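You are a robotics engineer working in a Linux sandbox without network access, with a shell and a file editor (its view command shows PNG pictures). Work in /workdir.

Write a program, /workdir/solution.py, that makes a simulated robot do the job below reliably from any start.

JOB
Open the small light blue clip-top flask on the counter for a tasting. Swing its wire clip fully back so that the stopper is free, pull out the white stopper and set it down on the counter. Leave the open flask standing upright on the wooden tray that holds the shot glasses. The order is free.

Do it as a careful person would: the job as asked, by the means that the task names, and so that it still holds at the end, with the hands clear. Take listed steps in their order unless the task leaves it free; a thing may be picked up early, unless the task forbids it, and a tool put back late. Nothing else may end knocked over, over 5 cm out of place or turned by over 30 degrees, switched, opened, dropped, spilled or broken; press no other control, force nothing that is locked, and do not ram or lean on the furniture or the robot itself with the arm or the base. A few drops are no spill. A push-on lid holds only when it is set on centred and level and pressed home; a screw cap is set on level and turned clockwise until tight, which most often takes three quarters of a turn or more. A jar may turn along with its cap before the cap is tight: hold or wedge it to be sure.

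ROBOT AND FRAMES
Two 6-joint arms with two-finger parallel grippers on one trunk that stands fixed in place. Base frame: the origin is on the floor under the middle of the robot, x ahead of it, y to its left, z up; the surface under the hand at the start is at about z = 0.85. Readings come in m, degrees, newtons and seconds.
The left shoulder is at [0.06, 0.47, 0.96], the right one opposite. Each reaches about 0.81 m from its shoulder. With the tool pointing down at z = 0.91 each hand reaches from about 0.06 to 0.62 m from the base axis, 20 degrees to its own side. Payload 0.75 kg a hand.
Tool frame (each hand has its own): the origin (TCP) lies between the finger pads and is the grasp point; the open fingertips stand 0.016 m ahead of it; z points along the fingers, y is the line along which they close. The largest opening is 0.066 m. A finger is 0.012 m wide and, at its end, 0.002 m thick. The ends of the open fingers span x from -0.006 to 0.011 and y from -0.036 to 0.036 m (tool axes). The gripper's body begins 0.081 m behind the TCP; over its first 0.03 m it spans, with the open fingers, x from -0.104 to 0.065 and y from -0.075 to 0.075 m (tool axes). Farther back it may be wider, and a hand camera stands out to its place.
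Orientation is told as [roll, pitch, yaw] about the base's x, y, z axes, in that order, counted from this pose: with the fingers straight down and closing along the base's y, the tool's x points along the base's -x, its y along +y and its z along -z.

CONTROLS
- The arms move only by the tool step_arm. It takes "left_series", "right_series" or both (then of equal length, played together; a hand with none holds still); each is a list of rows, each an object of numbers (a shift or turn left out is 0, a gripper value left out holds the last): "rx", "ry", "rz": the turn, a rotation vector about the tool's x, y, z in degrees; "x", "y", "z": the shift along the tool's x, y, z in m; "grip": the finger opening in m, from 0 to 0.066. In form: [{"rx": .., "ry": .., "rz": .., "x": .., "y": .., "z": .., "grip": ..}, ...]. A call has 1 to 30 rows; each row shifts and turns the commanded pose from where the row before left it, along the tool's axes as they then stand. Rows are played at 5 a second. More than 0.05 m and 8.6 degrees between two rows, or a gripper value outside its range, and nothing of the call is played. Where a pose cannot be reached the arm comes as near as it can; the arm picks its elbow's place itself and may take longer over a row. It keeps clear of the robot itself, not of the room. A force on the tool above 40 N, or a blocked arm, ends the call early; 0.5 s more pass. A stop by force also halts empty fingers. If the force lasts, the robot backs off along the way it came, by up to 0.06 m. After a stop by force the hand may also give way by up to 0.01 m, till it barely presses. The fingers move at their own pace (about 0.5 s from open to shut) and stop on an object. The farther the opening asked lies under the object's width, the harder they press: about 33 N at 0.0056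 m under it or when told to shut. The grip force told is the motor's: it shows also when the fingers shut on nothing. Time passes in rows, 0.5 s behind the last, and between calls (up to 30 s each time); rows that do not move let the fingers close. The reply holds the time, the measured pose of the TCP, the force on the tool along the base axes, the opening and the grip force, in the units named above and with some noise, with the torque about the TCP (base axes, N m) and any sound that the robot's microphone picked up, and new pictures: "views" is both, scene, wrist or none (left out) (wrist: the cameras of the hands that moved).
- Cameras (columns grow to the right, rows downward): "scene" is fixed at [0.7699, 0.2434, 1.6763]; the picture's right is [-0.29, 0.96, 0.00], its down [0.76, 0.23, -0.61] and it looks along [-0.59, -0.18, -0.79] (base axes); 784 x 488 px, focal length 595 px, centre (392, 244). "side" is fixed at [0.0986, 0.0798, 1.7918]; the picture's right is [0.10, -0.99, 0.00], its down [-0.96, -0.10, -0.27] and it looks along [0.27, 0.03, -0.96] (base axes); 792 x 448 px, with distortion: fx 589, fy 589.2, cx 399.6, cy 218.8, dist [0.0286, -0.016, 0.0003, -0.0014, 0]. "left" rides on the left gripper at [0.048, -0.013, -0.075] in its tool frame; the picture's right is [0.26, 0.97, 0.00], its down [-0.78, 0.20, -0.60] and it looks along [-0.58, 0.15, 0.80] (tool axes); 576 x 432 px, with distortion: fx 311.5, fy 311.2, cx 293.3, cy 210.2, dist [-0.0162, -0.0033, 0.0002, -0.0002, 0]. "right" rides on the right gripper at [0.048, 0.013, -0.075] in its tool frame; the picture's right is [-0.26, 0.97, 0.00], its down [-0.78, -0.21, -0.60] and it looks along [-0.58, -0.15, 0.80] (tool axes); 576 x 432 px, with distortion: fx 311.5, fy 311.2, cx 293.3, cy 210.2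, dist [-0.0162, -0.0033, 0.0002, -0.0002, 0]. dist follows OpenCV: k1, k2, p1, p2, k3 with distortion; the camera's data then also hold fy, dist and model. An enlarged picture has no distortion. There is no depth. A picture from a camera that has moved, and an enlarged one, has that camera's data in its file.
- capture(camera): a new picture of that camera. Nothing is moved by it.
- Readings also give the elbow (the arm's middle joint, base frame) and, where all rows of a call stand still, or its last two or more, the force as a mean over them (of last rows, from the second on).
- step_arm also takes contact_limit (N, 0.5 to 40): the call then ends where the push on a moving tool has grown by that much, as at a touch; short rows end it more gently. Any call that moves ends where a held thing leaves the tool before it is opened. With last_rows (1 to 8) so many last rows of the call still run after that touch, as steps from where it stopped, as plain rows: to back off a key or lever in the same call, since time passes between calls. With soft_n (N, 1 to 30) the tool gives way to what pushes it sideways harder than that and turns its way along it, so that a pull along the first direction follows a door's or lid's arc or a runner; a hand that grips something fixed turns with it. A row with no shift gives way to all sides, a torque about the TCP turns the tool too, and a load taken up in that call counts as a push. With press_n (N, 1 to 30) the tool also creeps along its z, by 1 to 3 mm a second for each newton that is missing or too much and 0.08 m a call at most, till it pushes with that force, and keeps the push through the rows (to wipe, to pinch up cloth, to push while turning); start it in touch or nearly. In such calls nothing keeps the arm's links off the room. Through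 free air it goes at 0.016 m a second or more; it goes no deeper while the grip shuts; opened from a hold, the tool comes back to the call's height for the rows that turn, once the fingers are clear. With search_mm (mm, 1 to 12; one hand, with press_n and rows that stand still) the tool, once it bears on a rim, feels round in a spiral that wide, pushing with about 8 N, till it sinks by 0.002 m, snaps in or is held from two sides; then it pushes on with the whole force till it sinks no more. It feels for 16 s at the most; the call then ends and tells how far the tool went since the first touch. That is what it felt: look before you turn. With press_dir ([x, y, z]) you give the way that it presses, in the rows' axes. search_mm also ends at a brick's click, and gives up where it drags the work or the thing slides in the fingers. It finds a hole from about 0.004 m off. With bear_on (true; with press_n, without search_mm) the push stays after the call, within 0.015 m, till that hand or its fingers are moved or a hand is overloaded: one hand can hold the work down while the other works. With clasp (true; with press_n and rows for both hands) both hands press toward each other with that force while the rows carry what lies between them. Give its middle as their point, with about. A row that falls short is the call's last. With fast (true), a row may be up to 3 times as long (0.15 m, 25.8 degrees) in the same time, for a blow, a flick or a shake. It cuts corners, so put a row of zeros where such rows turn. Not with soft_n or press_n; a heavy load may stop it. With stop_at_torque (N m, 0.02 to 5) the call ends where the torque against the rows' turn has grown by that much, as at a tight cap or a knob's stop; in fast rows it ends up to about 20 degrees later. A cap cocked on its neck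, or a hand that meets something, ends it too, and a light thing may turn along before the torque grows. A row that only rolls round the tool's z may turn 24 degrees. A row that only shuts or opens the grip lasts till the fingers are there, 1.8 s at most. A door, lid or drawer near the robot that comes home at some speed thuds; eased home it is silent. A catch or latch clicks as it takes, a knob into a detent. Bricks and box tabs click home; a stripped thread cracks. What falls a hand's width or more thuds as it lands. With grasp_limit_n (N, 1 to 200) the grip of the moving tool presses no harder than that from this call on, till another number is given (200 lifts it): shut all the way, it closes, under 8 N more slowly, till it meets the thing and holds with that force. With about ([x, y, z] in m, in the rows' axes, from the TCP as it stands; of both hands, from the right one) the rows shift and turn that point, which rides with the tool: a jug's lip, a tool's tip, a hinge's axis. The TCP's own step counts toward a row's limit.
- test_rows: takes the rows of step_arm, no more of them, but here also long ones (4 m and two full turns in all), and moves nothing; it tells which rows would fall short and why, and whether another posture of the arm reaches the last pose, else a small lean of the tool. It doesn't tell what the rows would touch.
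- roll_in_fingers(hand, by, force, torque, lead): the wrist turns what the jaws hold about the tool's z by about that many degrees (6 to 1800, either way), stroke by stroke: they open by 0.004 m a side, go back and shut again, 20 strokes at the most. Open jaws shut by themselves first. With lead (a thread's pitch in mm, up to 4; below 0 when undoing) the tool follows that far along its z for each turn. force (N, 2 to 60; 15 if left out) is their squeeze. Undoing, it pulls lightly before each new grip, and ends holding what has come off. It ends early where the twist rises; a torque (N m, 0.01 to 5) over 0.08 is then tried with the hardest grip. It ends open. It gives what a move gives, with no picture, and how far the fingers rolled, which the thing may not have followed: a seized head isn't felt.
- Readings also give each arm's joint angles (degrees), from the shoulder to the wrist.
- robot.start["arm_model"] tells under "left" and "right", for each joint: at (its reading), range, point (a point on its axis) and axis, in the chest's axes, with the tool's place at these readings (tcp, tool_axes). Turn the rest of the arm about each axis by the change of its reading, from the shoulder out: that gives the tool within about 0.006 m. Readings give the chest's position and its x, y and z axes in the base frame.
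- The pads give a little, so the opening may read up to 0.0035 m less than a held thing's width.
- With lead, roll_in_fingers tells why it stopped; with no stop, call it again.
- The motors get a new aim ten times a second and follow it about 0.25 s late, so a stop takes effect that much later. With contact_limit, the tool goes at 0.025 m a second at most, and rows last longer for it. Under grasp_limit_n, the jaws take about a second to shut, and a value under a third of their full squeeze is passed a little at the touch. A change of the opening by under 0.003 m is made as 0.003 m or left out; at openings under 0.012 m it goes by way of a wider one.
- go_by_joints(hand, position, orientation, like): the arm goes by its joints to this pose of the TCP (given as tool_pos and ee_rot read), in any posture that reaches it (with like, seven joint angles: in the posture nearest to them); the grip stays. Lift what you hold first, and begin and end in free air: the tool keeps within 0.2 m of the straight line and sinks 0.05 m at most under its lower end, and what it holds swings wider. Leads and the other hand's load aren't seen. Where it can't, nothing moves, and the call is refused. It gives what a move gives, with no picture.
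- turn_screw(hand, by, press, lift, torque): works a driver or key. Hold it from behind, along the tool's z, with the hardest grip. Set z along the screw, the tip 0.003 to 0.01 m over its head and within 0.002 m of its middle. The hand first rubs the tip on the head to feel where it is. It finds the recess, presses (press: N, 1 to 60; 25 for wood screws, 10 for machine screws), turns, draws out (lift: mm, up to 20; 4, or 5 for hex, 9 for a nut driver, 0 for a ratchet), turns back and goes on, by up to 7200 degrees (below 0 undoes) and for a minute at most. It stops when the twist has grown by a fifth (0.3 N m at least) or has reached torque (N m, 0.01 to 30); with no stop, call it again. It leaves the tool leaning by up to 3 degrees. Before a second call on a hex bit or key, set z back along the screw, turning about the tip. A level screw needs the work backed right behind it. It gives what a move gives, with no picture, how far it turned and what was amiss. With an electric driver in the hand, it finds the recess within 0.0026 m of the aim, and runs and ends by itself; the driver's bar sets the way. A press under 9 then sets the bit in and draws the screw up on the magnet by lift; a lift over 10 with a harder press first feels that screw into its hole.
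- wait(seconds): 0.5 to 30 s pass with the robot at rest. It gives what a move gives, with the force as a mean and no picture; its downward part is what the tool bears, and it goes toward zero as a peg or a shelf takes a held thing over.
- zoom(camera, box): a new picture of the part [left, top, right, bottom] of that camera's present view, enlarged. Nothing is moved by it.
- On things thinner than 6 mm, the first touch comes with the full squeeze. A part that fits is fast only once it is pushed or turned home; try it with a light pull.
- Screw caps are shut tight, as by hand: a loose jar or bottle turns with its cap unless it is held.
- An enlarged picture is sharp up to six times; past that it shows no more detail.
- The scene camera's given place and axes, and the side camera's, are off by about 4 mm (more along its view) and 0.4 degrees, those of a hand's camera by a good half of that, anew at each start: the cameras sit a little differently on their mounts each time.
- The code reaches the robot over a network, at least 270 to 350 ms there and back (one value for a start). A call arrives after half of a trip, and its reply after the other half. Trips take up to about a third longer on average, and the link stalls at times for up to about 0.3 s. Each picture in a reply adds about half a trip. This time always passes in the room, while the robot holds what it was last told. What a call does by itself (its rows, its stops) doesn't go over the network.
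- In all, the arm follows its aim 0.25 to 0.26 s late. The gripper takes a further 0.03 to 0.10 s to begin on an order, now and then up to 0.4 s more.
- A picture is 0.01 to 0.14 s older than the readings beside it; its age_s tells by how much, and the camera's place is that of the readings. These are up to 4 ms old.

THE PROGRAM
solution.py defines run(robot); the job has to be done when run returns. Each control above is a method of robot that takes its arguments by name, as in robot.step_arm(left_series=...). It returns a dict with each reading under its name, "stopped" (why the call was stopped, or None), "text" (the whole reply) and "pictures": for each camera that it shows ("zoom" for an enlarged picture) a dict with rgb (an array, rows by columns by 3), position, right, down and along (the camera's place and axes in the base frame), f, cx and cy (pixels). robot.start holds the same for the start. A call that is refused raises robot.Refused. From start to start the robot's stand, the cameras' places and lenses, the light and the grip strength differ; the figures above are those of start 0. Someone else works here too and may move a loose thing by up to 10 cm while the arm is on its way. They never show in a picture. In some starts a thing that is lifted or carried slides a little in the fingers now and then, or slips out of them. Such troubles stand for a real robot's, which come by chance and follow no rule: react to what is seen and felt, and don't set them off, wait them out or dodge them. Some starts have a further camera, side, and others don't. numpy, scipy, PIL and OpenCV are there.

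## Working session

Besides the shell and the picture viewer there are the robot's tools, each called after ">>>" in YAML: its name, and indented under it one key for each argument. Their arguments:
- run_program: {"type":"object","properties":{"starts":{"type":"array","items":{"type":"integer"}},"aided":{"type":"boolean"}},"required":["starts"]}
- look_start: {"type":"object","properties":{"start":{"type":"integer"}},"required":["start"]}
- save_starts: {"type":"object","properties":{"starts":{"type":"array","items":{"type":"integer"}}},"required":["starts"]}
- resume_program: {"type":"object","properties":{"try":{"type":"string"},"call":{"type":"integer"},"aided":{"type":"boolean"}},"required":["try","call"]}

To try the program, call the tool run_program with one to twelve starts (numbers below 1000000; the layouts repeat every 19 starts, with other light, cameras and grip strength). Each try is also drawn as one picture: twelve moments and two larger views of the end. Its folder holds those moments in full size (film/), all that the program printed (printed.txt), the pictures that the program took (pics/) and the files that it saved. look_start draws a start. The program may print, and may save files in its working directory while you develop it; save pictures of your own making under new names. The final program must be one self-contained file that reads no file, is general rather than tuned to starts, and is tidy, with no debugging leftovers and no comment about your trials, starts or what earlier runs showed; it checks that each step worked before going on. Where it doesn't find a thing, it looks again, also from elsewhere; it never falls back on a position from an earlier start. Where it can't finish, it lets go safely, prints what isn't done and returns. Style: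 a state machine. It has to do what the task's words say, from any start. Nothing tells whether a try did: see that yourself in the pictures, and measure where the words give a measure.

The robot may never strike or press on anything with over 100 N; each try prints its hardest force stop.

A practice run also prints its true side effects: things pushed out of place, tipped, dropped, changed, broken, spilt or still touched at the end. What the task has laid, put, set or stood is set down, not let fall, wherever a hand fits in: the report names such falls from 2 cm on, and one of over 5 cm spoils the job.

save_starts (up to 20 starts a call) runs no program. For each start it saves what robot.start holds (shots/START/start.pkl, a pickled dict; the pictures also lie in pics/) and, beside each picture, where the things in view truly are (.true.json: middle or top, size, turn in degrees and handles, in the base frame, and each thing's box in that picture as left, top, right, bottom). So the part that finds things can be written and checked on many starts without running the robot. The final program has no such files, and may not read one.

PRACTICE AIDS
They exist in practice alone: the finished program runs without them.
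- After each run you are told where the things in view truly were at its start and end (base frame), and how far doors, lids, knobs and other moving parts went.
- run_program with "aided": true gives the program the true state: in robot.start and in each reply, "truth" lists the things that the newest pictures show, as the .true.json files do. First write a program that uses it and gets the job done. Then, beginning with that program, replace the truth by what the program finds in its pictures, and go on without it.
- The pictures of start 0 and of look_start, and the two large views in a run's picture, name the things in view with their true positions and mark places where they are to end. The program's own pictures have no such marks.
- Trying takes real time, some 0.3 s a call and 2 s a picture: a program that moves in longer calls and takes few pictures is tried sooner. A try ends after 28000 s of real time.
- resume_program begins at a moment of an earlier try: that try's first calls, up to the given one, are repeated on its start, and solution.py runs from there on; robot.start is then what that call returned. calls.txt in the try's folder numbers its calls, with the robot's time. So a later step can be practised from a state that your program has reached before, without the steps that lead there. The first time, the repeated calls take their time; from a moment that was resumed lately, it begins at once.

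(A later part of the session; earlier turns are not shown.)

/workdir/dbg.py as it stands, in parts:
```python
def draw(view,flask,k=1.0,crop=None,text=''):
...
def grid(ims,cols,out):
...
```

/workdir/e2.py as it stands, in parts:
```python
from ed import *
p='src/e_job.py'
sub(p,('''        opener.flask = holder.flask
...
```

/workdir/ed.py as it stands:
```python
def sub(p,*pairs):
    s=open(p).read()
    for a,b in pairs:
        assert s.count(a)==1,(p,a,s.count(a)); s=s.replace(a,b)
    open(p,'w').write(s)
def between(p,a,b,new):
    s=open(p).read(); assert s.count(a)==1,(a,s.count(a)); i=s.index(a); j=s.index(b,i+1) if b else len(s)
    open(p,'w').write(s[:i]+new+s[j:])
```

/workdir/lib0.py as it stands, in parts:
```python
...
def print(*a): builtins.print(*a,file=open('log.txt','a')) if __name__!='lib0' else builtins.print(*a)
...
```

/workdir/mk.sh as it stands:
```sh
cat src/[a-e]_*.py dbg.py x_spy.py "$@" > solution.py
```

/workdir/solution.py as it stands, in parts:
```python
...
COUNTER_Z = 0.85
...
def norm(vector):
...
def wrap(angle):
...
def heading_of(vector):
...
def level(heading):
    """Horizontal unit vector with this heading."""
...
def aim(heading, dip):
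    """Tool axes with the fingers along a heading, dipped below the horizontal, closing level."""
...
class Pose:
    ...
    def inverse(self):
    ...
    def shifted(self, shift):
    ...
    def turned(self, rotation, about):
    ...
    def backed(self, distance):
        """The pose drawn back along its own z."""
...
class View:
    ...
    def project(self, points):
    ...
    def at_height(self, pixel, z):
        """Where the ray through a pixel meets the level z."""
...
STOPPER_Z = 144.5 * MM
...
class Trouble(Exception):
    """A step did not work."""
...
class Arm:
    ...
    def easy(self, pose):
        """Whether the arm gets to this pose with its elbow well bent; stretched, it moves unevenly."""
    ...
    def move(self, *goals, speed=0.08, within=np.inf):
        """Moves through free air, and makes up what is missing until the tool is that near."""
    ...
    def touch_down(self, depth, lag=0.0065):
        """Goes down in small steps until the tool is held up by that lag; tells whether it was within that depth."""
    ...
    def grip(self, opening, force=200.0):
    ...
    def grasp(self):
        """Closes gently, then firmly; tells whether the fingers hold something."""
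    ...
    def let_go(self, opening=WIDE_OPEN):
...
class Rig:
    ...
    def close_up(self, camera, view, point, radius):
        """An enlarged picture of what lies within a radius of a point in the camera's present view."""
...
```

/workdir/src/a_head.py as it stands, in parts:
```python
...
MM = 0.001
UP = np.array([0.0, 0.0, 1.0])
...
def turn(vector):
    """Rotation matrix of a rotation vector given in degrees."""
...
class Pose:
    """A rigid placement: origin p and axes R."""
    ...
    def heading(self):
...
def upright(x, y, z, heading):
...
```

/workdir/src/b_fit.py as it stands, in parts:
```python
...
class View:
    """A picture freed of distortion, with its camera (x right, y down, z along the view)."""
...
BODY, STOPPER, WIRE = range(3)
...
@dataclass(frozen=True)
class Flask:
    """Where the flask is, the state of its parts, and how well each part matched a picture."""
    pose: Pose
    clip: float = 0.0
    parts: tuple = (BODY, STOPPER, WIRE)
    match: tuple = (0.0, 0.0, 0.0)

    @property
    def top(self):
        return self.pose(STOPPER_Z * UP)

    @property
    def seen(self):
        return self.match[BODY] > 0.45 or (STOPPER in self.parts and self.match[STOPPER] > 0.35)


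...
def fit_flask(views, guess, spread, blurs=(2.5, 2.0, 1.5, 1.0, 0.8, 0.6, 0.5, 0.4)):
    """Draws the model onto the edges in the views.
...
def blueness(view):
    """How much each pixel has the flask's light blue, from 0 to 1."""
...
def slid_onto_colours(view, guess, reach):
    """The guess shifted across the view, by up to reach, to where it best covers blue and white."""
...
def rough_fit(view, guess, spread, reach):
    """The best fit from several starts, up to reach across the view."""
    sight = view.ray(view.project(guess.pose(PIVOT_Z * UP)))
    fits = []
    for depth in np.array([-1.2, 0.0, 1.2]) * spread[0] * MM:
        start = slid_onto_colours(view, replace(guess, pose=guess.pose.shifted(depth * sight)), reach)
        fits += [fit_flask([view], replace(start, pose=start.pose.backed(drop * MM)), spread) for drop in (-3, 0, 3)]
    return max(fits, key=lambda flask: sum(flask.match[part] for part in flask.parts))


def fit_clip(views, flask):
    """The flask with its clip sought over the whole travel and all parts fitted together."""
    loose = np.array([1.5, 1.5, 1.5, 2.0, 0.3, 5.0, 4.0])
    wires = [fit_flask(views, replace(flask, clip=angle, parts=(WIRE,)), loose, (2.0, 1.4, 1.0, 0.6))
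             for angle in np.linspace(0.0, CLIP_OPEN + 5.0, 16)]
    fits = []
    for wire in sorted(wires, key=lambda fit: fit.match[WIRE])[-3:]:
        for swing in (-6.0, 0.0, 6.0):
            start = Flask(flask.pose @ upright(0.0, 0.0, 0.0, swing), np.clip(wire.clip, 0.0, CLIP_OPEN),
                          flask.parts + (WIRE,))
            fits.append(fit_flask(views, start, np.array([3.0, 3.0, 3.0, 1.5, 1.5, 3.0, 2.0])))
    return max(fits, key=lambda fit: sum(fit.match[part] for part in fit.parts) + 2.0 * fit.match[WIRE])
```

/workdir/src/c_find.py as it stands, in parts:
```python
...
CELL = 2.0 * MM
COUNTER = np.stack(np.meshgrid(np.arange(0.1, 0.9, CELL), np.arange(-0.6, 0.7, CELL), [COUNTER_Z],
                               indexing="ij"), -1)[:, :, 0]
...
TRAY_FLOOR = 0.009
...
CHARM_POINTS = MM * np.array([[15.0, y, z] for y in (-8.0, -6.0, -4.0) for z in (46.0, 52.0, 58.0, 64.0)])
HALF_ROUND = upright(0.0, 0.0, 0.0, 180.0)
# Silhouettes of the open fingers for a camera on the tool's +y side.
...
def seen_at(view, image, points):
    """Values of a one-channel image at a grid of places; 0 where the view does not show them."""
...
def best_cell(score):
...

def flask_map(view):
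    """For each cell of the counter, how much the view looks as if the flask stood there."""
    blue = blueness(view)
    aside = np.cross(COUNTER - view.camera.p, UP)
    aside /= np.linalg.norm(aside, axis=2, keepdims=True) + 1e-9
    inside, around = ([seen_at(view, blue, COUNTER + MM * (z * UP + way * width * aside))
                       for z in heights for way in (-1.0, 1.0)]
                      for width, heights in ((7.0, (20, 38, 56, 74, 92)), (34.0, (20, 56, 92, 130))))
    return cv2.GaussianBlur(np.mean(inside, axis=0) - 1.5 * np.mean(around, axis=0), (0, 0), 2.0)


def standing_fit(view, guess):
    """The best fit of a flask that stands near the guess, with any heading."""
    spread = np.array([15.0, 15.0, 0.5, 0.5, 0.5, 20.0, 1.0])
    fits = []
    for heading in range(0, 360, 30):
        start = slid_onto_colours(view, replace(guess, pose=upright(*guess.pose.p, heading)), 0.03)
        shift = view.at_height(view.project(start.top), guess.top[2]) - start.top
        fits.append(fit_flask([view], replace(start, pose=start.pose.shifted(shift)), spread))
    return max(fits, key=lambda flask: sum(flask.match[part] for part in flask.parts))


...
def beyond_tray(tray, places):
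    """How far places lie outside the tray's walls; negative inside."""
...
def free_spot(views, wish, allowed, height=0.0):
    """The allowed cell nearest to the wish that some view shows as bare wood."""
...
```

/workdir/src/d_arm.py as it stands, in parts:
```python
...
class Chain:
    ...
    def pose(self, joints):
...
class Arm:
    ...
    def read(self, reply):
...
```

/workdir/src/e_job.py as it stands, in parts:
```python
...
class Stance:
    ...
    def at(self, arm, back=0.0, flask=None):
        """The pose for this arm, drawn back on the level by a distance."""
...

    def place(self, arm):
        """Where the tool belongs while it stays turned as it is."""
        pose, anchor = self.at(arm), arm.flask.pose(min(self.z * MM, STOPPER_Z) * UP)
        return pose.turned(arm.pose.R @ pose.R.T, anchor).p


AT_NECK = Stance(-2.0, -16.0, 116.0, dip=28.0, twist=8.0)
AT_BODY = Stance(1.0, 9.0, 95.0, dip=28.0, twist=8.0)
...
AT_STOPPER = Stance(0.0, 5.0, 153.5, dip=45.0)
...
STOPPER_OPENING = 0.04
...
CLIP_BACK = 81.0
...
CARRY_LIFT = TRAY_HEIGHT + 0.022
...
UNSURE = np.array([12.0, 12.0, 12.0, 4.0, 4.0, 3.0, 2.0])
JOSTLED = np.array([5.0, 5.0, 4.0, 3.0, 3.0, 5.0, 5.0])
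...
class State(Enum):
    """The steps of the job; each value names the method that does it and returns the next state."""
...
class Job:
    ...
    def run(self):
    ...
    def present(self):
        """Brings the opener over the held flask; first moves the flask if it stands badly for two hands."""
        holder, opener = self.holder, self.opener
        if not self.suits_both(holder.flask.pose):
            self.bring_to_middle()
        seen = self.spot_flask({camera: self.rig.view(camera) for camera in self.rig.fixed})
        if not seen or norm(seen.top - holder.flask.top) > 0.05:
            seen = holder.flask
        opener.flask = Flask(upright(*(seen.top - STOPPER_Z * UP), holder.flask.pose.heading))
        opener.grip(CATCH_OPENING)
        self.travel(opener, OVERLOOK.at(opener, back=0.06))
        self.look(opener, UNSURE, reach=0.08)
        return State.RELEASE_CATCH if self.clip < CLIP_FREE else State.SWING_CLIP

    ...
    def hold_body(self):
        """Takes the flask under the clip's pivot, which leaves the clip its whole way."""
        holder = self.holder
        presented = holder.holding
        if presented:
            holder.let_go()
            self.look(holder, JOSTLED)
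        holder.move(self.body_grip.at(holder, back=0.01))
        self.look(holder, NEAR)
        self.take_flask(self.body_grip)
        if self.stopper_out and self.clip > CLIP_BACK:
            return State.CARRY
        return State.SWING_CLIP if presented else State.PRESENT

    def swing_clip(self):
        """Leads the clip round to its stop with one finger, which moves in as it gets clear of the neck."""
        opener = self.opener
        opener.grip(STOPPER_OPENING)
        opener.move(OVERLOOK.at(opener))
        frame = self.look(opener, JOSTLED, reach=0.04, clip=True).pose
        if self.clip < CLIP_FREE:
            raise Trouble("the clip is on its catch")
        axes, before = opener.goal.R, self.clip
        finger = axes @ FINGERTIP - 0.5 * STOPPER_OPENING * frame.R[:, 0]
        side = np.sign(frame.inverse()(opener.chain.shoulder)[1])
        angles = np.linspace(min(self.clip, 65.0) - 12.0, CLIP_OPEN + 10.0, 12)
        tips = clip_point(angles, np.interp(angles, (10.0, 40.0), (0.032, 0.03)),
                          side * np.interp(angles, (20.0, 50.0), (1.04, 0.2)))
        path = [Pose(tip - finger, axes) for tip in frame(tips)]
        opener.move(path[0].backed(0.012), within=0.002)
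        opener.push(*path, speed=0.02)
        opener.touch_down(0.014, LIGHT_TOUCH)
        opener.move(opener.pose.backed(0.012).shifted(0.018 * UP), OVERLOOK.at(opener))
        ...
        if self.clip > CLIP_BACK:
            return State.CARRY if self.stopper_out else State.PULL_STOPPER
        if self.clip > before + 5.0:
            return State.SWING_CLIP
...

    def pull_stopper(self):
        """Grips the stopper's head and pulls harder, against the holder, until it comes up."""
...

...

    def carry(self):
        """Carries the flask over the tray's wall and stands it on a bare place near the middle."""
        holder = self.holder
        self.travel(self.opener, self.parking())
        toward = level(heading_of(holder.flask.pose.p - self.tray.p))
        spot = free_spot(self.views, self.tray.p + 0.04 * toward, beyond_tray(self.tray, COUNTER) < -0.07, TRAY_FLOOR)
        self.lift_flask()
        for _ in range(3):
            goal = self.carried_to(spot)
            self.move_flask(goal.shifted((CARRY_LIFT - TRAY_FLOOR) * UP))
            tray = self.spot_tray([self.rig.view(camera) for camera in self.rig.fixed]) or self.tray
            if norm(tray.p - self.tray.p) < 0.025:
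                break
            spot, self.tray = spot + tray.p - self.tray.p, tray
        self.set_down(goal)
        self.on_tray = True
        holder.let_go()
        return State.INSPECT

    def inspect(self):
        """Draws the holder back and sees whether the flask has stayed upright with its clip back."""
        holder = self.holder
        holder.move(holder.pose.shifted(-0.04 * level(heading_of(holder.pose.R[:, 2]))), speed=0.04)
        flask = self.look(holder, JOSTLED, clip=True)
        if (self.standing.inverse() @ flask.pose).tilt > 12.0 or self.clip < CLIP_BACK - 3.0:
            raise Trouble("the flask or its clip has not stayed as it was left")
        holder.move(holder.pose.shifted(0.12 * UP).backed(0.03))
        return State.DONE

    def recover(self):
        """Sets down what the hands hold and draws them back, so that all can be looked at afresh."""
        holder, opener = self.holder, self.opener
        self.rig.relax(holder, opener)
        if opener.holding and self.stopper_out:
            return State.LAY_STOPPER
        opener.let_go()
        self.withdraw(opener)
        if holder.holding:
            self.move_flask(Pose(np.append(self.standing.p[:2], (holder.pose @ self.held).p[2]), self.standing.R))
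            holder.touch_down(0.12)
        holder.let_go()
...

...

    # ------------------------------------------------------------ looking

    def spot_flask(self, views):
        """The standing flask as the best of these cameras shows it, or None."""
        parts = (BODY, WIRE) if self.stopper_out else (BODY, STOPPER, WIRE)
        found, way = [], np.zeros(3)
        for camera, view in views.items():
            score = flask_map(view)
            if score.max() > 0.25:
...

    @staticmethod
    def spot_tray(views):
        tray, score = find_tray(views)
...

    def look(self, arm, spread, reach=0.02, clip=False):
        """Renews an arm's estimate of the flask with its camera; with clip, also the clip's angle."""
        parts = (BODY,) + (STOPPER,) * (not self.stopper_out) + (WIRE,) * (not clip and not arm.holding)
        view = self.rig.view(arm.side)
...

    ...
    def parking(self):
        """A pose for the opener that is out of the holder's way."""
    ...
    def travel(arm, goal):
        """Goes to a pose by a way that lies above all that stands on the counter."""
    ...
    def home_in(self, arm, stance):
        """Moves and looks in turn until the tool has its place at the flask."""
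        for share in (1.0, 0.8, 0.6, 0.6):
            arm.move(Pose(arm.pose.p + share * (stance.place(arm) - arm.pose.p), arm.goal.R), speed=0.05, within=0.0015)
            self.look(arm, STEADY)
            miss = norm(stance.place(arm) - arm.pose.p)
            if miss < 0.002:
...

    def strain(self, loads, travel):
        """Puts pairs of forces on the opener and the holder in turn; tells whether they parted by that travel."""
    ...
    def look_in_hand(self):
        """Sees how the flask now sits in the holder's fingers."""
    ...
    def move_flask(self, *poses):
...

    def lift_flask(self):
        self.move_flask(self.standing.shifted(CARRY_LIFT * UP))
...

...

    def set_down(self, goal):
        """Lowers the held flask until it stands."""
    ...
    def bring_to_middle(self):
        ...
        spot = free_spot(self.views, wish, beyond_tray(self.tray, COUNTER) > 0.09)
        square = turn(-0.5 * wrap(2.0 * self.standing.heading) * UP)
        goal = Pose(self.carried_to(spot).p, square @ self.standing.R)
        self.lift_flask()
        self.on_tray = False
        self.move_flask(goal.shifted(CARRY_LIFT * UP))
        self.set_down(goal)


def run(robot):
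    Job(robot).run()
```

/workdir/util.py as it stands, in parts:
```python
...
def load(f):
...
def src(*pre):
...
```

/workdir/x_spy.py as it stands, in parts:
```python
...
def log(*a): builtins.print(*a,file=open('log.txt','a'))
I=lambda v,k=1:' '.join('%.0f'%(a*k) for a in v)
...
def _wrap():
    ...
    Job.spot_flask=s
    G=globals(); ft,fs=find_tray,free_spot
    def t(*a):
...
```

```bash
cd /workdir && cp -r src src_v1 && cat util.py && cat > e3.py <<'E'
from ed import *
sub('src/b_fit.py' if 'class Flask' in open('src/b_fit.py').read() else 'src/a_head.py',
('''    @property
    def seen(self):''','''    @property
    def score(self):
        return sum(self.match[part] for part in self.parts)

    @property
    def seen(self):'''))
sub('src/b_fit.py',('''    return max(fits, key=lambda flask: sum(flask.match[part] for part in flask.parts))''','''    return max(fits, key=lambda fit: fit.score)'''),
('sum(fit.match[part] for part in fit.parts) + 2.0','fit.score + 2.0'))
sub('src/c_find.py',('''    return max(fits, key=lambda flask: sum(flask.match[part] for part in flask.parts))
''','''    return max(fits, key=lambda fit: fit.score)


def fallen_map(view):
    """For each cell of the counter, how much the view looks as if the flask lay there."""
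    blue = seen_at(view, blueness(view), COUNTER + LYING.p[2] * UP)
    return cv2.GaussianBlur(blue, (0, 0), 0.012 / CELL) - 2.0 * cv2.GaussianBlur(blue, (0, 0), 0.06 / CELL)


def fallen_fit(view, guess):
    """The best fit of a flask that lies with its middle near the guess's foot, with any heading."""
    spread = np.array([12.0, 12.0, 5.0, 6.0, 6.0, 20.0, 1.0])
    parts = tuple(part for part in guess.parts if part != WIRE)
    starts = (Flask(upright(*guess.pose.p, heading) @ LYING, guess.clip, parts) for heading in range(0, 360, 30))
    return max((fit_flask([view], slid_onto_colours(view, start, 0.03), spread) for start in starts),
               key=lambda fit: fit.score)
'''),('def flask_map(','def standing_map('),
('HALF_ROUND = ','LYING = Pose(MM * np.array([-58.0, 0.0, 14.0]), turn([0.0, 90.0, 0.0]))\nHALF_ROUND = '))
sub('src/e_job.py',('flask_map(','standing_map('))
E
python3 e3.py; ls runs/029_start25/pics | grep png | sed -n '44,70p' | tr '\n' ' '
```

```text
import json, cv2, numpy as np
def load(f):
    f=f.replace('.png','')
    p=json.load(open(f+'.json')); p={k:(np.array(v) if isinstance(v,list) else v) for k,v in p.items()}
    p['rgb']=cv2.imread(f+'.png')[:,:,::-1].copy(); return p
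import glob
def src(*pre):
    g={'__name__':'sol'}
    import sys,types; m=types.ModuleType('sol'); sys.modules['sol']=m
    for f in sorted(glob.glob('/workdir/src/*.py')):
        if not pre or f.split('/')[-1][0] in pre[0]: exec(compile(open(f).read(),f,'exec'),m.__dict__)
    return {k:v for k,v in m.__dict__.items() if not k.startswith('__')}
117_zoom.png 154_scene.png 155_side.png 156_zoom.png 157_zoom.png 159_scene.png 160_side.png 161_right.png 162_zoom.png 164_scene.png 165_side.png 166_left.png 167_zoom.png 178_scene.png 179_side.png 180_zoom.png 181_zoom.png 183_scene.png 184_side.png 185_right.png 186_zoom.png 188_scene.png 189_side.png 190_left.png 191_zoom.png 202_scene.png 203_side.png 
```

```bash
cd /workdir && cat > t31.py <<'E'
from util import *; globals().update(src()); exec(open('dbg.py').read())
import time
ims=[]
d='runs/029_start25/pics/'
first=sorted(glob.glob(d+'00*.png')); print(first)
for a,b in (('154_scene','156_zoom'),('155_side','157_zoom'),('161_right','162_zoom'),('166_left','167_zoom'),('003_scene','005_zoom'),('004_side','006_zoom')):
    v,z=View(load(d+a)),View(load(d+b))
    for m,f in ((standing_map,standing_fit),(fallen_map,fallen_fit)):
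        s=m(v); t=time.time(); r=f(z,Flask(upright(*best_cell(s),0),0,(BODY,WIRE) if a>'1' else (BODY,STOPPER,WIRE)))
        print(a,m.__name__,'%.2f'%s.max(),best_cell(s).round(3),r.pose(.07*UP).round(3),r.pose.R[:,2].round(2),np.round(r.match,2),'%.1f'%(time.time()-t))
        ims.append(draw(z,r,1,250,a))
grid(ims,6,'tmp/m.png')
E
python3 t31.py
```

```text
['runs/029_start25/pics/000_left.png', 'runs/029_start25/pics/000_right.png', 'runs/029_start25/pics/000_scene.png', 'runs/029_start25/pics/000_side.png', 'runs/029_start25/pics/003_scene.png', 'runs/029_start25/pics/004_side.png', 'runs/029_start25/pics/005_zoom.png', 'runs/029_start25/pics/006_zoom.png']
154_scene standing_map 0.53 [ 0.506 -0.17   0.85 ] [ 0.517 -0.163  0.92 ] [-0.  0.  1.] [0.21 0.   0.07] 1.1
154_scene fallen_map 0.55 [ 0.468 -0.194  0.85 ] [ 0.458 -0.157  0.87 ] [-0.39  0.92 -0.  ] [0.35 0.13 0.18] 0.9
155_side standing_map 0.69 [ 0.402 -0.072  0.85 ] [ 0.418 -0.116  0.92 ] [-0. -0.  1.] [0.35 0.03 0.34] 1.0
155_side fallen_map 0.58 [ 0.454 -0.186  0.85 ] [ 0.443 -0.148  0.856] [-0.11  0.99 -0.  ] [0.36 0.   0.13] 0.8
161_right standing_map 0.75 [ 0.418 -0.212  0.85 ] [ 0.427 -0.203  0.92 ] [-0.  0.  1.] [0.42 0.   0.  ] 0.8
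161_right fallen_map 0.64 [ 0.444 -0.202  0.85 ] [ 0.451 -0.198  0.868] [-0.88 -0.47 -0.  ] [0.31 0.   0.  ] 0.7
166_left standing_map 0.62 [ 0.416 -0.056  0.85 ] [ 0.42  -0.072  0.92 ] [-0. -0.  1.] [0.42 0.   0.  ] 0.8
166_left fallen_map 0.70 [ 0.43  -0.082  0.85 ] [ 0.445 -0.117  0.867] [ 0.4  -0.92  0.02] [0.66 0.   0.  ] 0.7
003_scene standing_map 0.99 [ 0.392 -0.064  0.85 ] [ 0.388 -0.065  0.92 ] [-0.01  0.    1.  ] [0.6  0.26 0.43] 1.3
003_scene fallen_map 0.62 [ 0.35  -0.076  0.85 ] [ 0.338 -0.077  0.864] [-0.97 -0.24 -0.07] [0.47 0.07 0.09] 1.2
004_side standing_map 0.63 [ 0.4  -0.07  0.85] [ 0.393 -0.061  0.92 ] [-0.  0.  1.] [0.25 0.75 0.43] 1.3
004_side fallen_map 0.54 [ 0.416 -0.08   0.85 ] [ 0.399 -0.044  0.855] [-0.46  0.88  0.09] [0.24 0.   0.09] 1.1
```

View /workdir/tmp/m.png

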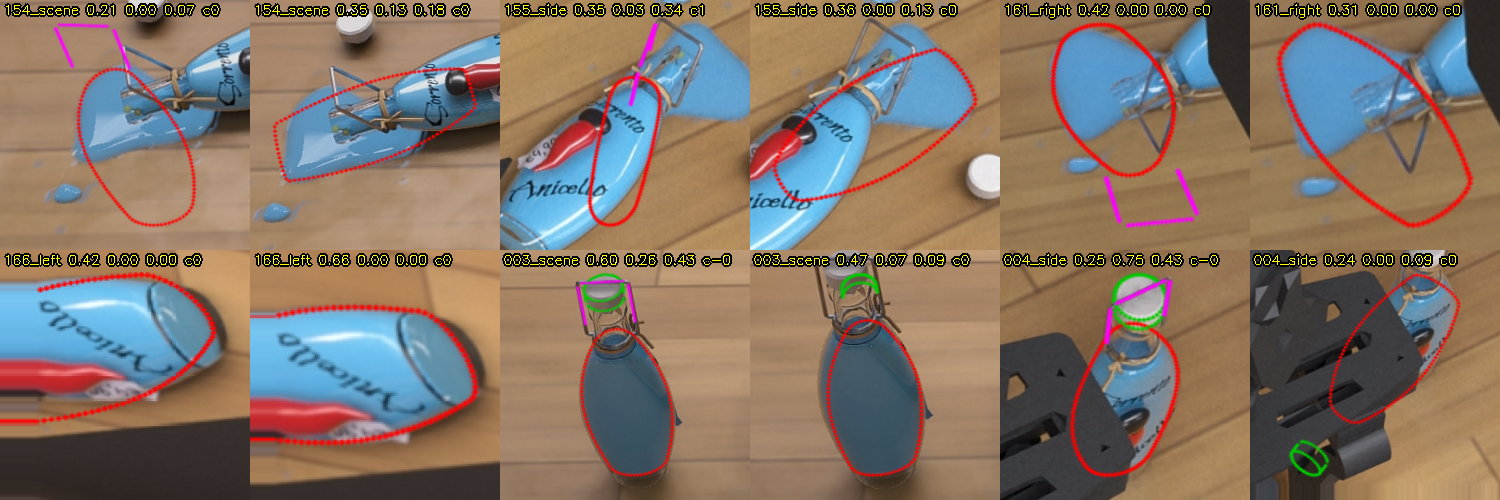

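```bash
cd /workdir && cat > e4.py <<'E'
from ed import *
p='src/e_job.py'
between('src/c_find.py','def standing_fit','def fallen_map','''def standing_fit(view, guess, headings=range(0, 360, 30)):
    """The best fit of a flask that stands near the guess, with about one of these headings."""
    spread = np.array([15.0, 15.0, 0.5, 0.5, 0.5, 20.0, 1.0])
    fits = []
    for heading in headings:
        start = slid_onto_colours(view, replace(guess, pose=upright(*guess.pose.p, heading)), 0.04)
        shift = view.at_height(view.project(start.top), guess.top[2]) - start.top
        fits.append(fit_flask([view], replace(start, pose=start.pose.shifted(shift)), spread))
    return max(fits, key=lambda fit: fit.score)


''')
between(p,'    def place(self, arm):','AT_NECK =','''    def aimed(self, arm, axes):
        """The pose for this arm, turned about the part that it works on until the tool has these axes."""
        pose, anchor = self.at(arm), arm.flask.pose(min(self.z * MM, STOPPER_Z) * UP)
        return pose.turned(axes @ pose.R.T, anchor)


''')
sub(p,('''            arm.move(Pose(arm.pose.p + share * (stance.place(arm) - arm.pose.p), arm.goal.R), speed=0.05, within=0.0015)
''','''            place = arm.pose.toward(stance.aimed(arm, arm.pose.R), share).p
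            arm.move(Pose(place, arm.goal.R), speed=0.05, within=0.0015)
'''),('norm(stance.place(arm) - arm.pose.p)','norm(stance.aimed(arm, arm.pose.R).p - arm.pose.p)'),
('''        seen = self.spot_flask({camera: self.rig.view(camera) for camera in self.rig.fixed})
        if not seen or norm(seen.top - holder.flask.top) > 0.05:
            seen = holder.flask
        opener.flask = Flask(upright(*(seen.top - STOPPER_Z * UP), holder.flask.pose.heading))
''','''        opener.flask = Flask(self.sighted())
'''),
('''        if self.stopper_out and self.clip > CLIP_BACK:
            return State.CARRY
''',''),
('return State.CARRY if self.stopper_out else State.PULL_STOPPER','return State.CARRY'),
)
between(p,'    def pull_stopper','    def recover','''    def carry(self):
        """Carries the flask, stoppered against spills, to a bare place on the tray that the opener reaches."""
        self.travel(self.opener, self.parking())
        foot = self.sighted().p
        self.lift_flask(CARRY_LIFT)
        for _ in range(3):
            goal = self.carried(foot, self.tray_spot())
            self.move_flask(goal.shifted((CARRY_LIFT - TRAY_FLOOR) * UP))
            before = self.tray
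            self.views = [self.rig.view(camera) for camera in self.rig.fixed]
            self.tray = self.spot_tray(self.views) or before
            if norm(self.tray.p - before.p) < 0.015:
                break
        self.set_down(goal)
        self.on_tray = True
        return State.INSPECT if self.stopper_out else State.PULL_STOPPER

    def pull_stopper(self):
        """Grips the stopper's head, as steeply as the reach allows, and pulls against the holder until it comes up."""
        opener = self.opener
        opener.flask = Flask(self.sighted())
        heading = heading_of(opener.flask.top - opener.chain.shoulder) + 13.0
        for dip in np.linspace(AT_STOPPER.dip, 13.0, 5):
            axes = aim(heading, dip)
            if opener.easy(AT_STOPPER.aimed(opener, axes)):
                break
        opener.grip(STOPPER_OPENING)
        self.travel(opener, AT_STOPPER.aimed(opener, axes).backed(0.08))
        self.look(opener, UNSURE, reach=0.06)
        opener.move(AT_STOPPER.aimed(opener, axes).backed(0.035))
        self.look(opener, JOSTLED, clip=True)
        self.home_in(opener, AT_STOPPER)
        if not opener.grasp():
            raise Trouble("the fingers missed the stopper")
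        if not self.strain([(force * UP, -0.9 * force * UP) for force in np.arange(8.0, 54.0, 3.0)], 0.012 * UP):
            raise Trouble("the stopper does not come out")
        if not opener.holding:
            raise Trouble("the fingers slid off the stopper")
        self.stopper_out = True
        return State.LAY_STOPPER

    def lay_stopper(self):
        """Sets the stopper down on a bare place of the counter."""
        opener = self.opener
        shoulder = opener.chain.shoulder
        spot = free_spot(self.views, shoulder * [1.0, 0.3, 1.0] + [0.36, 0.0, 0.0], beyond_tray(self.tray, COUNTER) > 0.1)
        dip = max(np.degrees(np.arcsin(-opener.pose.R[2, 2])), 38.0)
        over = Pose(spot + 0.05 * UP, aim(heading_of(spot - shoulder) + 25.0, dip))
        opener.move(opener.pose.shifted(0.01 * UP), over.shifted(0.1 * UP), over)
        if not opener.touch_down(0.06):
            raise Trouble("the stopper met no counter")
        opener.let_go(STOPPER_OPENING)
        self.stopper_laid = True
        opener.move(opener.pose.shifted(0.06 * UP), self.parking())
        return State.INSPECT

    def inspect(self):
        """Draws the holder back and sees whether the flask has stayed upright with its clip back."""
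        holder = self.holder
        holder.let_go()
        holder.move(holder.pose.shifted(-0.04 * level(heading_of(holder.pose.R[:, 2]))), speed=0.04)
        flask = self.look(holder, JOSTLED, clip=True)
        if (self.standing.inverse() @ flask.pose).tilt > 12.0 or self.clip < CLIP_BACK - 3.0:
            raise Trouble("the flask or its clip has not stayed as it was left")
        holder.move(holder.pose.shifted(0.12 * UP).backed(0.03))
        self.views = [self.rig.view(camera) for camera in self.rig.fixed]
        return State.DONE

''')
sub(p,('''    @staticmethod
    def spot_tray''','''    def sighted(self):
        """Where the held flask stands by the fixed cameras, or else by the holder's own estimate."""
        top, heading = self.holder.flask.top, self.holder.flask.pose.heading
        floor = COUNTER_Z + TRAY_FLOOR * (beyond_tray(self.tray, top) < 0.0)
        guess = Flask(upright(*top[:2], floor, heading), self.clip, self.parts + (WIRE,))
        fits = [standing_fit(self.rig.close_up(camera, view, guess.pose(0.08 * UP), 0.11), guess, [heading])
                for camera, view in zip(self.rig.fixed, self.views)]
        tops = [fit.top for fit in fits if fit.seen] or [top]
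        return upright(*np.mean(tops, axis=0)[:2], floor, heading)

    def tray_spot(self):
        """The place on the tray that lies toward the opener, well clear of the walls."""
        toward = level(heading_of(self.opener.chain.shoulder - self.tray.p))
        spots = self.tray.p + np.linspace(0.0, 0.11, 23)[:, None] * toward
        return spots[beyond_tray(self.tray, spots) < -0.045][-1] + TRAY_FLOOR * UP

    @staticmethod
    def spot_tray'''),
('''    # ------------------------------------------------------------ looking
''','''    # ------------------------------------------------------------ looking

    @property
    def parts(self):
        return (BODY,) if self.stopper_out else (BODY, STOPPER)
'''),
('parts = (BODY, WIRE) if self.stopper_out else (BODY, STOPPER, WIRE)','parts = self.parts + (WIRE,)'),
('(BODY,) + (STOPPER,) * (not self.stopper_out) + (WIRE,)','self.parts + (WIRE,)'))
between(p,'    def lift_flask','    def set_down','''    def lift_flask(self, height):
        self.move_flask(self.standing.shifted(height * UP))
        self.on_tray = False
        self.look_in_hand()
        self.move_flask(self.standing.shifted(height * UP))

    def carried(self, foot, spot):
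        """The standing pose moved from foot to spot, and turned with the waist so that the wrist keeps its posture."""
        shoulder = self.holder.chain.shoulder
        swing = turn((heading_of(spot - shoulder) - heading_of(foot - shoulder)) * UP)
        return self.standing.turned(swing, foot).shifted(spot - foot)

''')
between(p,'        square = turn(','def run(robot)','''        square = turn(-0.5 * wrap(2.0 * self.standing.heading) * UP)
        foot = self.sighted().p
        goal = Pose(self.carried(foot, spot).p, square @ self.standing.R)
        height = CARRY_LIFT if beyond_tray(self.tray, np.linspace(foot, spot)).min() < 0.05 else 0.035
        self.lift_flask(height)
        self.move_flask(goal.shifted(height * UP))
        self.set_down(goal)


''')
sub('x_spy.py',("    G=globals();","""    si=Job.sighted
    def s2(self):
        r=si(self); log('  SIGHT',I(r.p,1000)); return r
    Job.sighted=s2
    G=globals();"""))
E
python3 e4.py && sh mk.sh && python3 -c "
import ast;ast.parse(open('solution.py').read())" && python3 -m pyflakes solution.py 2>&1 | head
```

```text
python3.13: No module named pyflakes
```

>>> run_program:
  starts: [25,28,29]
  aided: true

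```text
start 25: the program ran to its end; ended at 406 s after 269 calls; force stops 0; side effects: none; picture: runs/031_start25/film.png
truly, at the start (base frame, m): wire clip middle [0.39, -0.06, 0.988], turned to 0.0 degrees (shut 0.0, open 85.0); blue clip top flask middle [0.386, -0.06, 0.92], turned -90.0 degrees; wooden tray middle [0.43, 0.2, 0.881], turned -90.0 degrees; bottle stopper middle [0.39, -0.06, 0.991], turned -90.0 degrees; shot glass middle [0.39, 0.31, 0.889], turned -90.0 degrees; shot glass middle [0.49, 0.31, 0.889], turned -90.0 degrees; certificate card middle [0.53, -0.36, 0.85], its own corners [[0.499, -0.293, 0.85], [0.486, -0.419, 0.85], [0.561, -0.427, 0.85], [0.574, -0.301, 0.85]], 100% lying open
truly, at the end (base frame, m): wire clip middle [0.361, 0.095, 0.975], turned to 85.0 degrees (shut 0.0, open 85.0); blue clip top flask middle [0.38, 0.102, 0.929], turned -71.0 degrees; wooden tray middle [0.43, 0.2, 0.881], turned -90.0 degrees; shot glass middle [0.39, 0.31, 0.889], turned -90.0 degrees; bottle stopper middle [0.421, -0.134, 0.858], turned -66.0 degrees; shot glass middle [0.49, 0.31, 0.889], turned -90.0 degrees; certificate card middle [0.53, -0.36, 0.85], its own corners [[0.499, -0.293, 0.85], [0.486, -0.419, 0.85], [0.561, -0.427, 0.85], [0.574, -0.301, 0.85]], 100% lying open; box lid middle [0.72, -0.34, 0.947], turned -95.0 degrees; certificate card middle [0.55, -0.5, 0.85], its own corners [[0.508, -0.439, 0.85], [0.517, -0.566, 0.85], [0.592, -0.561, 0.85], [0.583, -0.434, 0.85]], 100% lying open; top base unit drawer middle [0.429, -0.405, 0.735], slid to 0.0 (shut 0.0, open 0.475); gift box middle [0.72, -0.34, 0.898], turned -95.0 degrees; ceramic tasting cup middle [0.53, -0.6, 0.879],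 turned -90.0 degrees
truly, parts that move: wire clip turns from 0 (shut) to 85 (open) degrees: 0 at the start, 0 to 85 on the way, 85 at the end; top base unit drawer slides from 0 (shut) to 475 (open) mm: 0 at the start, 0 to 0 on the way, 0 at the end; second base unit drawer slides from 0 (shut) to 475 (open) mm: 0 at the start, 0 to 0 on the way, 0 at the end

start 28: the program ran to its end; ended at 289 s after 178 calls; force stops 0; side effects: none; picture: runs/031_start28/film.png
truly, at the start (base frame, m): wire clip middle [0.49, -0.01, 0.988], turned to 0.0 degrees (shut 0.0, open 85.0); blue clip top flask middle [0.486, -0.01, 0.92], turned -90.0 degrees; wooden tray middle [0.53, 0.25, 0.881], turned -90.0 degrees; bottle stopper middle [0.49, -0.01, 0.991], turned -90.0 degrees; shot glass middle [0.49, 0.36, 0.889], turned -90.0 degrees; shot glass middle [0.59, 0.36, 0.889], turned -90.0 degrees
truly, at the end (base frame, m): wire clip middle [0.453, 0.15, 0.975], turned to 84.9 degrees (shut 0.0, open 85.0); blue clip top flask middle [0.47, 0.16, 0.929], turned -60.0 degrees; wooden tray middle [0.53, 0.25, 0.881], turned -90.0 degrees; shot glass middle [0.49, 0.36, 0.889], turned -90.0 degrees; bottle stopper middle [0.418, -0.131, 0.858], turned -63.0 degrees; shot glass middle [0.59, 0.36, 0.889], turned -90.0 degrees; certificate card middle [0.63, -0.31, 0.85], its own corners [[0.599, -0.243, 0.85], [0.585, -0.369, 0.85], [0.661, -0.377, 0.85], [0.674, -0.251, 0.85]], 100% lying open; top base unit drawer middle [0.529, -0.355, 0.735], slid to 0.0 (shut 0.0, open 0.475); certificate card middle [0.65, -0.45, 0.85], its own corners [[0.608, -0.389, 0.85], [0.616, -0.516, 0.85], [0.692, -0.511, 0.85], [0.683, -0.384, 0.85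]], 100% lying open; ceramic tasting cup middle [0.63, -0.55, 0.879], turned -90.0 degrees
truly, parts that move: wire clip turns from 0 (shut) to 85 (open) degrees: 0 at the start, 0 to 85 on the way, 84.9 at the end; top base unit drawer slides from 0 (shut) to 475 (open) mm: 0 at the start, 0 to 0 on the way, 0 at the end; second base unit drawer slides from 0 (shut) to 475 (open) mm: 0 at the start, 0 to 0 on the way, 0 at the end

start 29: the program ran to its end; ended at 258 s after 159 calls; force stops 0; side effects: none; picture: runs/031_start29/film.png
truly, at the start (base frame, m): wire clip middle [0.44, -0.06, 0.988], turned to 0.0 degrees (shut 0.0, open 85.0); blue clip top flask middle [0.436, -0.06, 0.92], turned -90.0 degrees; wooden tray middle [0.48, 0.2, 0.881], turned -90.0 degrees; bottle stopper middle [0.44, -0.06, 0.991], turned -90.0 degrees; kitchen scale tare button middle [0.554, -0.805, 0.869], slid to -0.0 (shut 0.0, open 0.002); shot glass middle [0.44, 0.31, 0.889], turned -90.0 degrees; ceramic tasting cup middle [0.58, -0.6, 0.879], turned -90.0 degrees; kitchen scale middle [0.64, -0.75, 0.859], turned -90.0 degrees; funnel middle [0.58, -0.96, 0.912], turned -60.0 degrees; shot glass middle [0.54, 0.31, 0.889], turned -90.0 degrees; certificate card middle [0.6, -0.5, 0.85], its own corners [[0.558, -0.439, 0.85], [0.566, -0.566, 0.85], [0.642, -0.561, 0.85], [0.633, -0.434, 0.85]], 100% lying open
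truly, at the end (base frame, m): wire clip middle [0.401, 0.102, 0.975], turned to 85.0 degrees (shut 0.0, open 85.0); blue clip top flask middle [0.421, 0.107, 0.929], turned -74.0 degrees; wooden tray middle [0.48, 0.2, 0.881], turned -90.0 degrees; shot glass middle [0.44, 0.31, 0.889], turned -90.0 degrees; bottle stopper middle [0.414, -0.137, 0.858], turned -69.0 degrees; shot glass middle [0.54, 0.31, 0.889], turned -90.0 degrees; certificate card middle [0.58, -0.36, 0.85], its own corners [[0.549, -0.293, 0.85], [0.535, -0.419, 0.85], [0.611, -0.427, 0.85], [0.624, -0.301, 0.85]], 100% lying open; top base unit drawer middle [0.479, -0.405, 0.735], slid to 0.0 (shut 0.0, open 0.475); certificate card middle [0.6, -0.5, 0.85], its own corners [[0.558, -0.439, 0.85], [0.566, -0.566, 0.85], [0.642, -0.561, 0.85], [0.633, -0.434, 0.85]], 100% lying open; box lid middle [0.77, -0.34, 0.947], turned -95.0 degrees; ceramic tasting cup middle [0.58, -0.6, 0.879], turned -90.0 degrees; gift box middle [0.77, -0.34, 0.898], turned -95.0 degrees
truly, parts that move: wire clip turns from 0 (shut) to 85 (open) degrees: 0 at the start, 0 to 85 on the way, 85 at the end; kitchen scale tare button slides from 0 (shut) to 2 (open) mm: -0 at the start, -0 to -0 on the way, -0 at the end; top base unit drawer slides from 0 (shut) to 475 (open) mm: 0 at the start, 0 to 0 on the way, 0 at the end; second base unit drawer slides from 0 (shut) to 475 (open) mm: 0 at the start, 0 to 0 on the way, 0 at the end
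```

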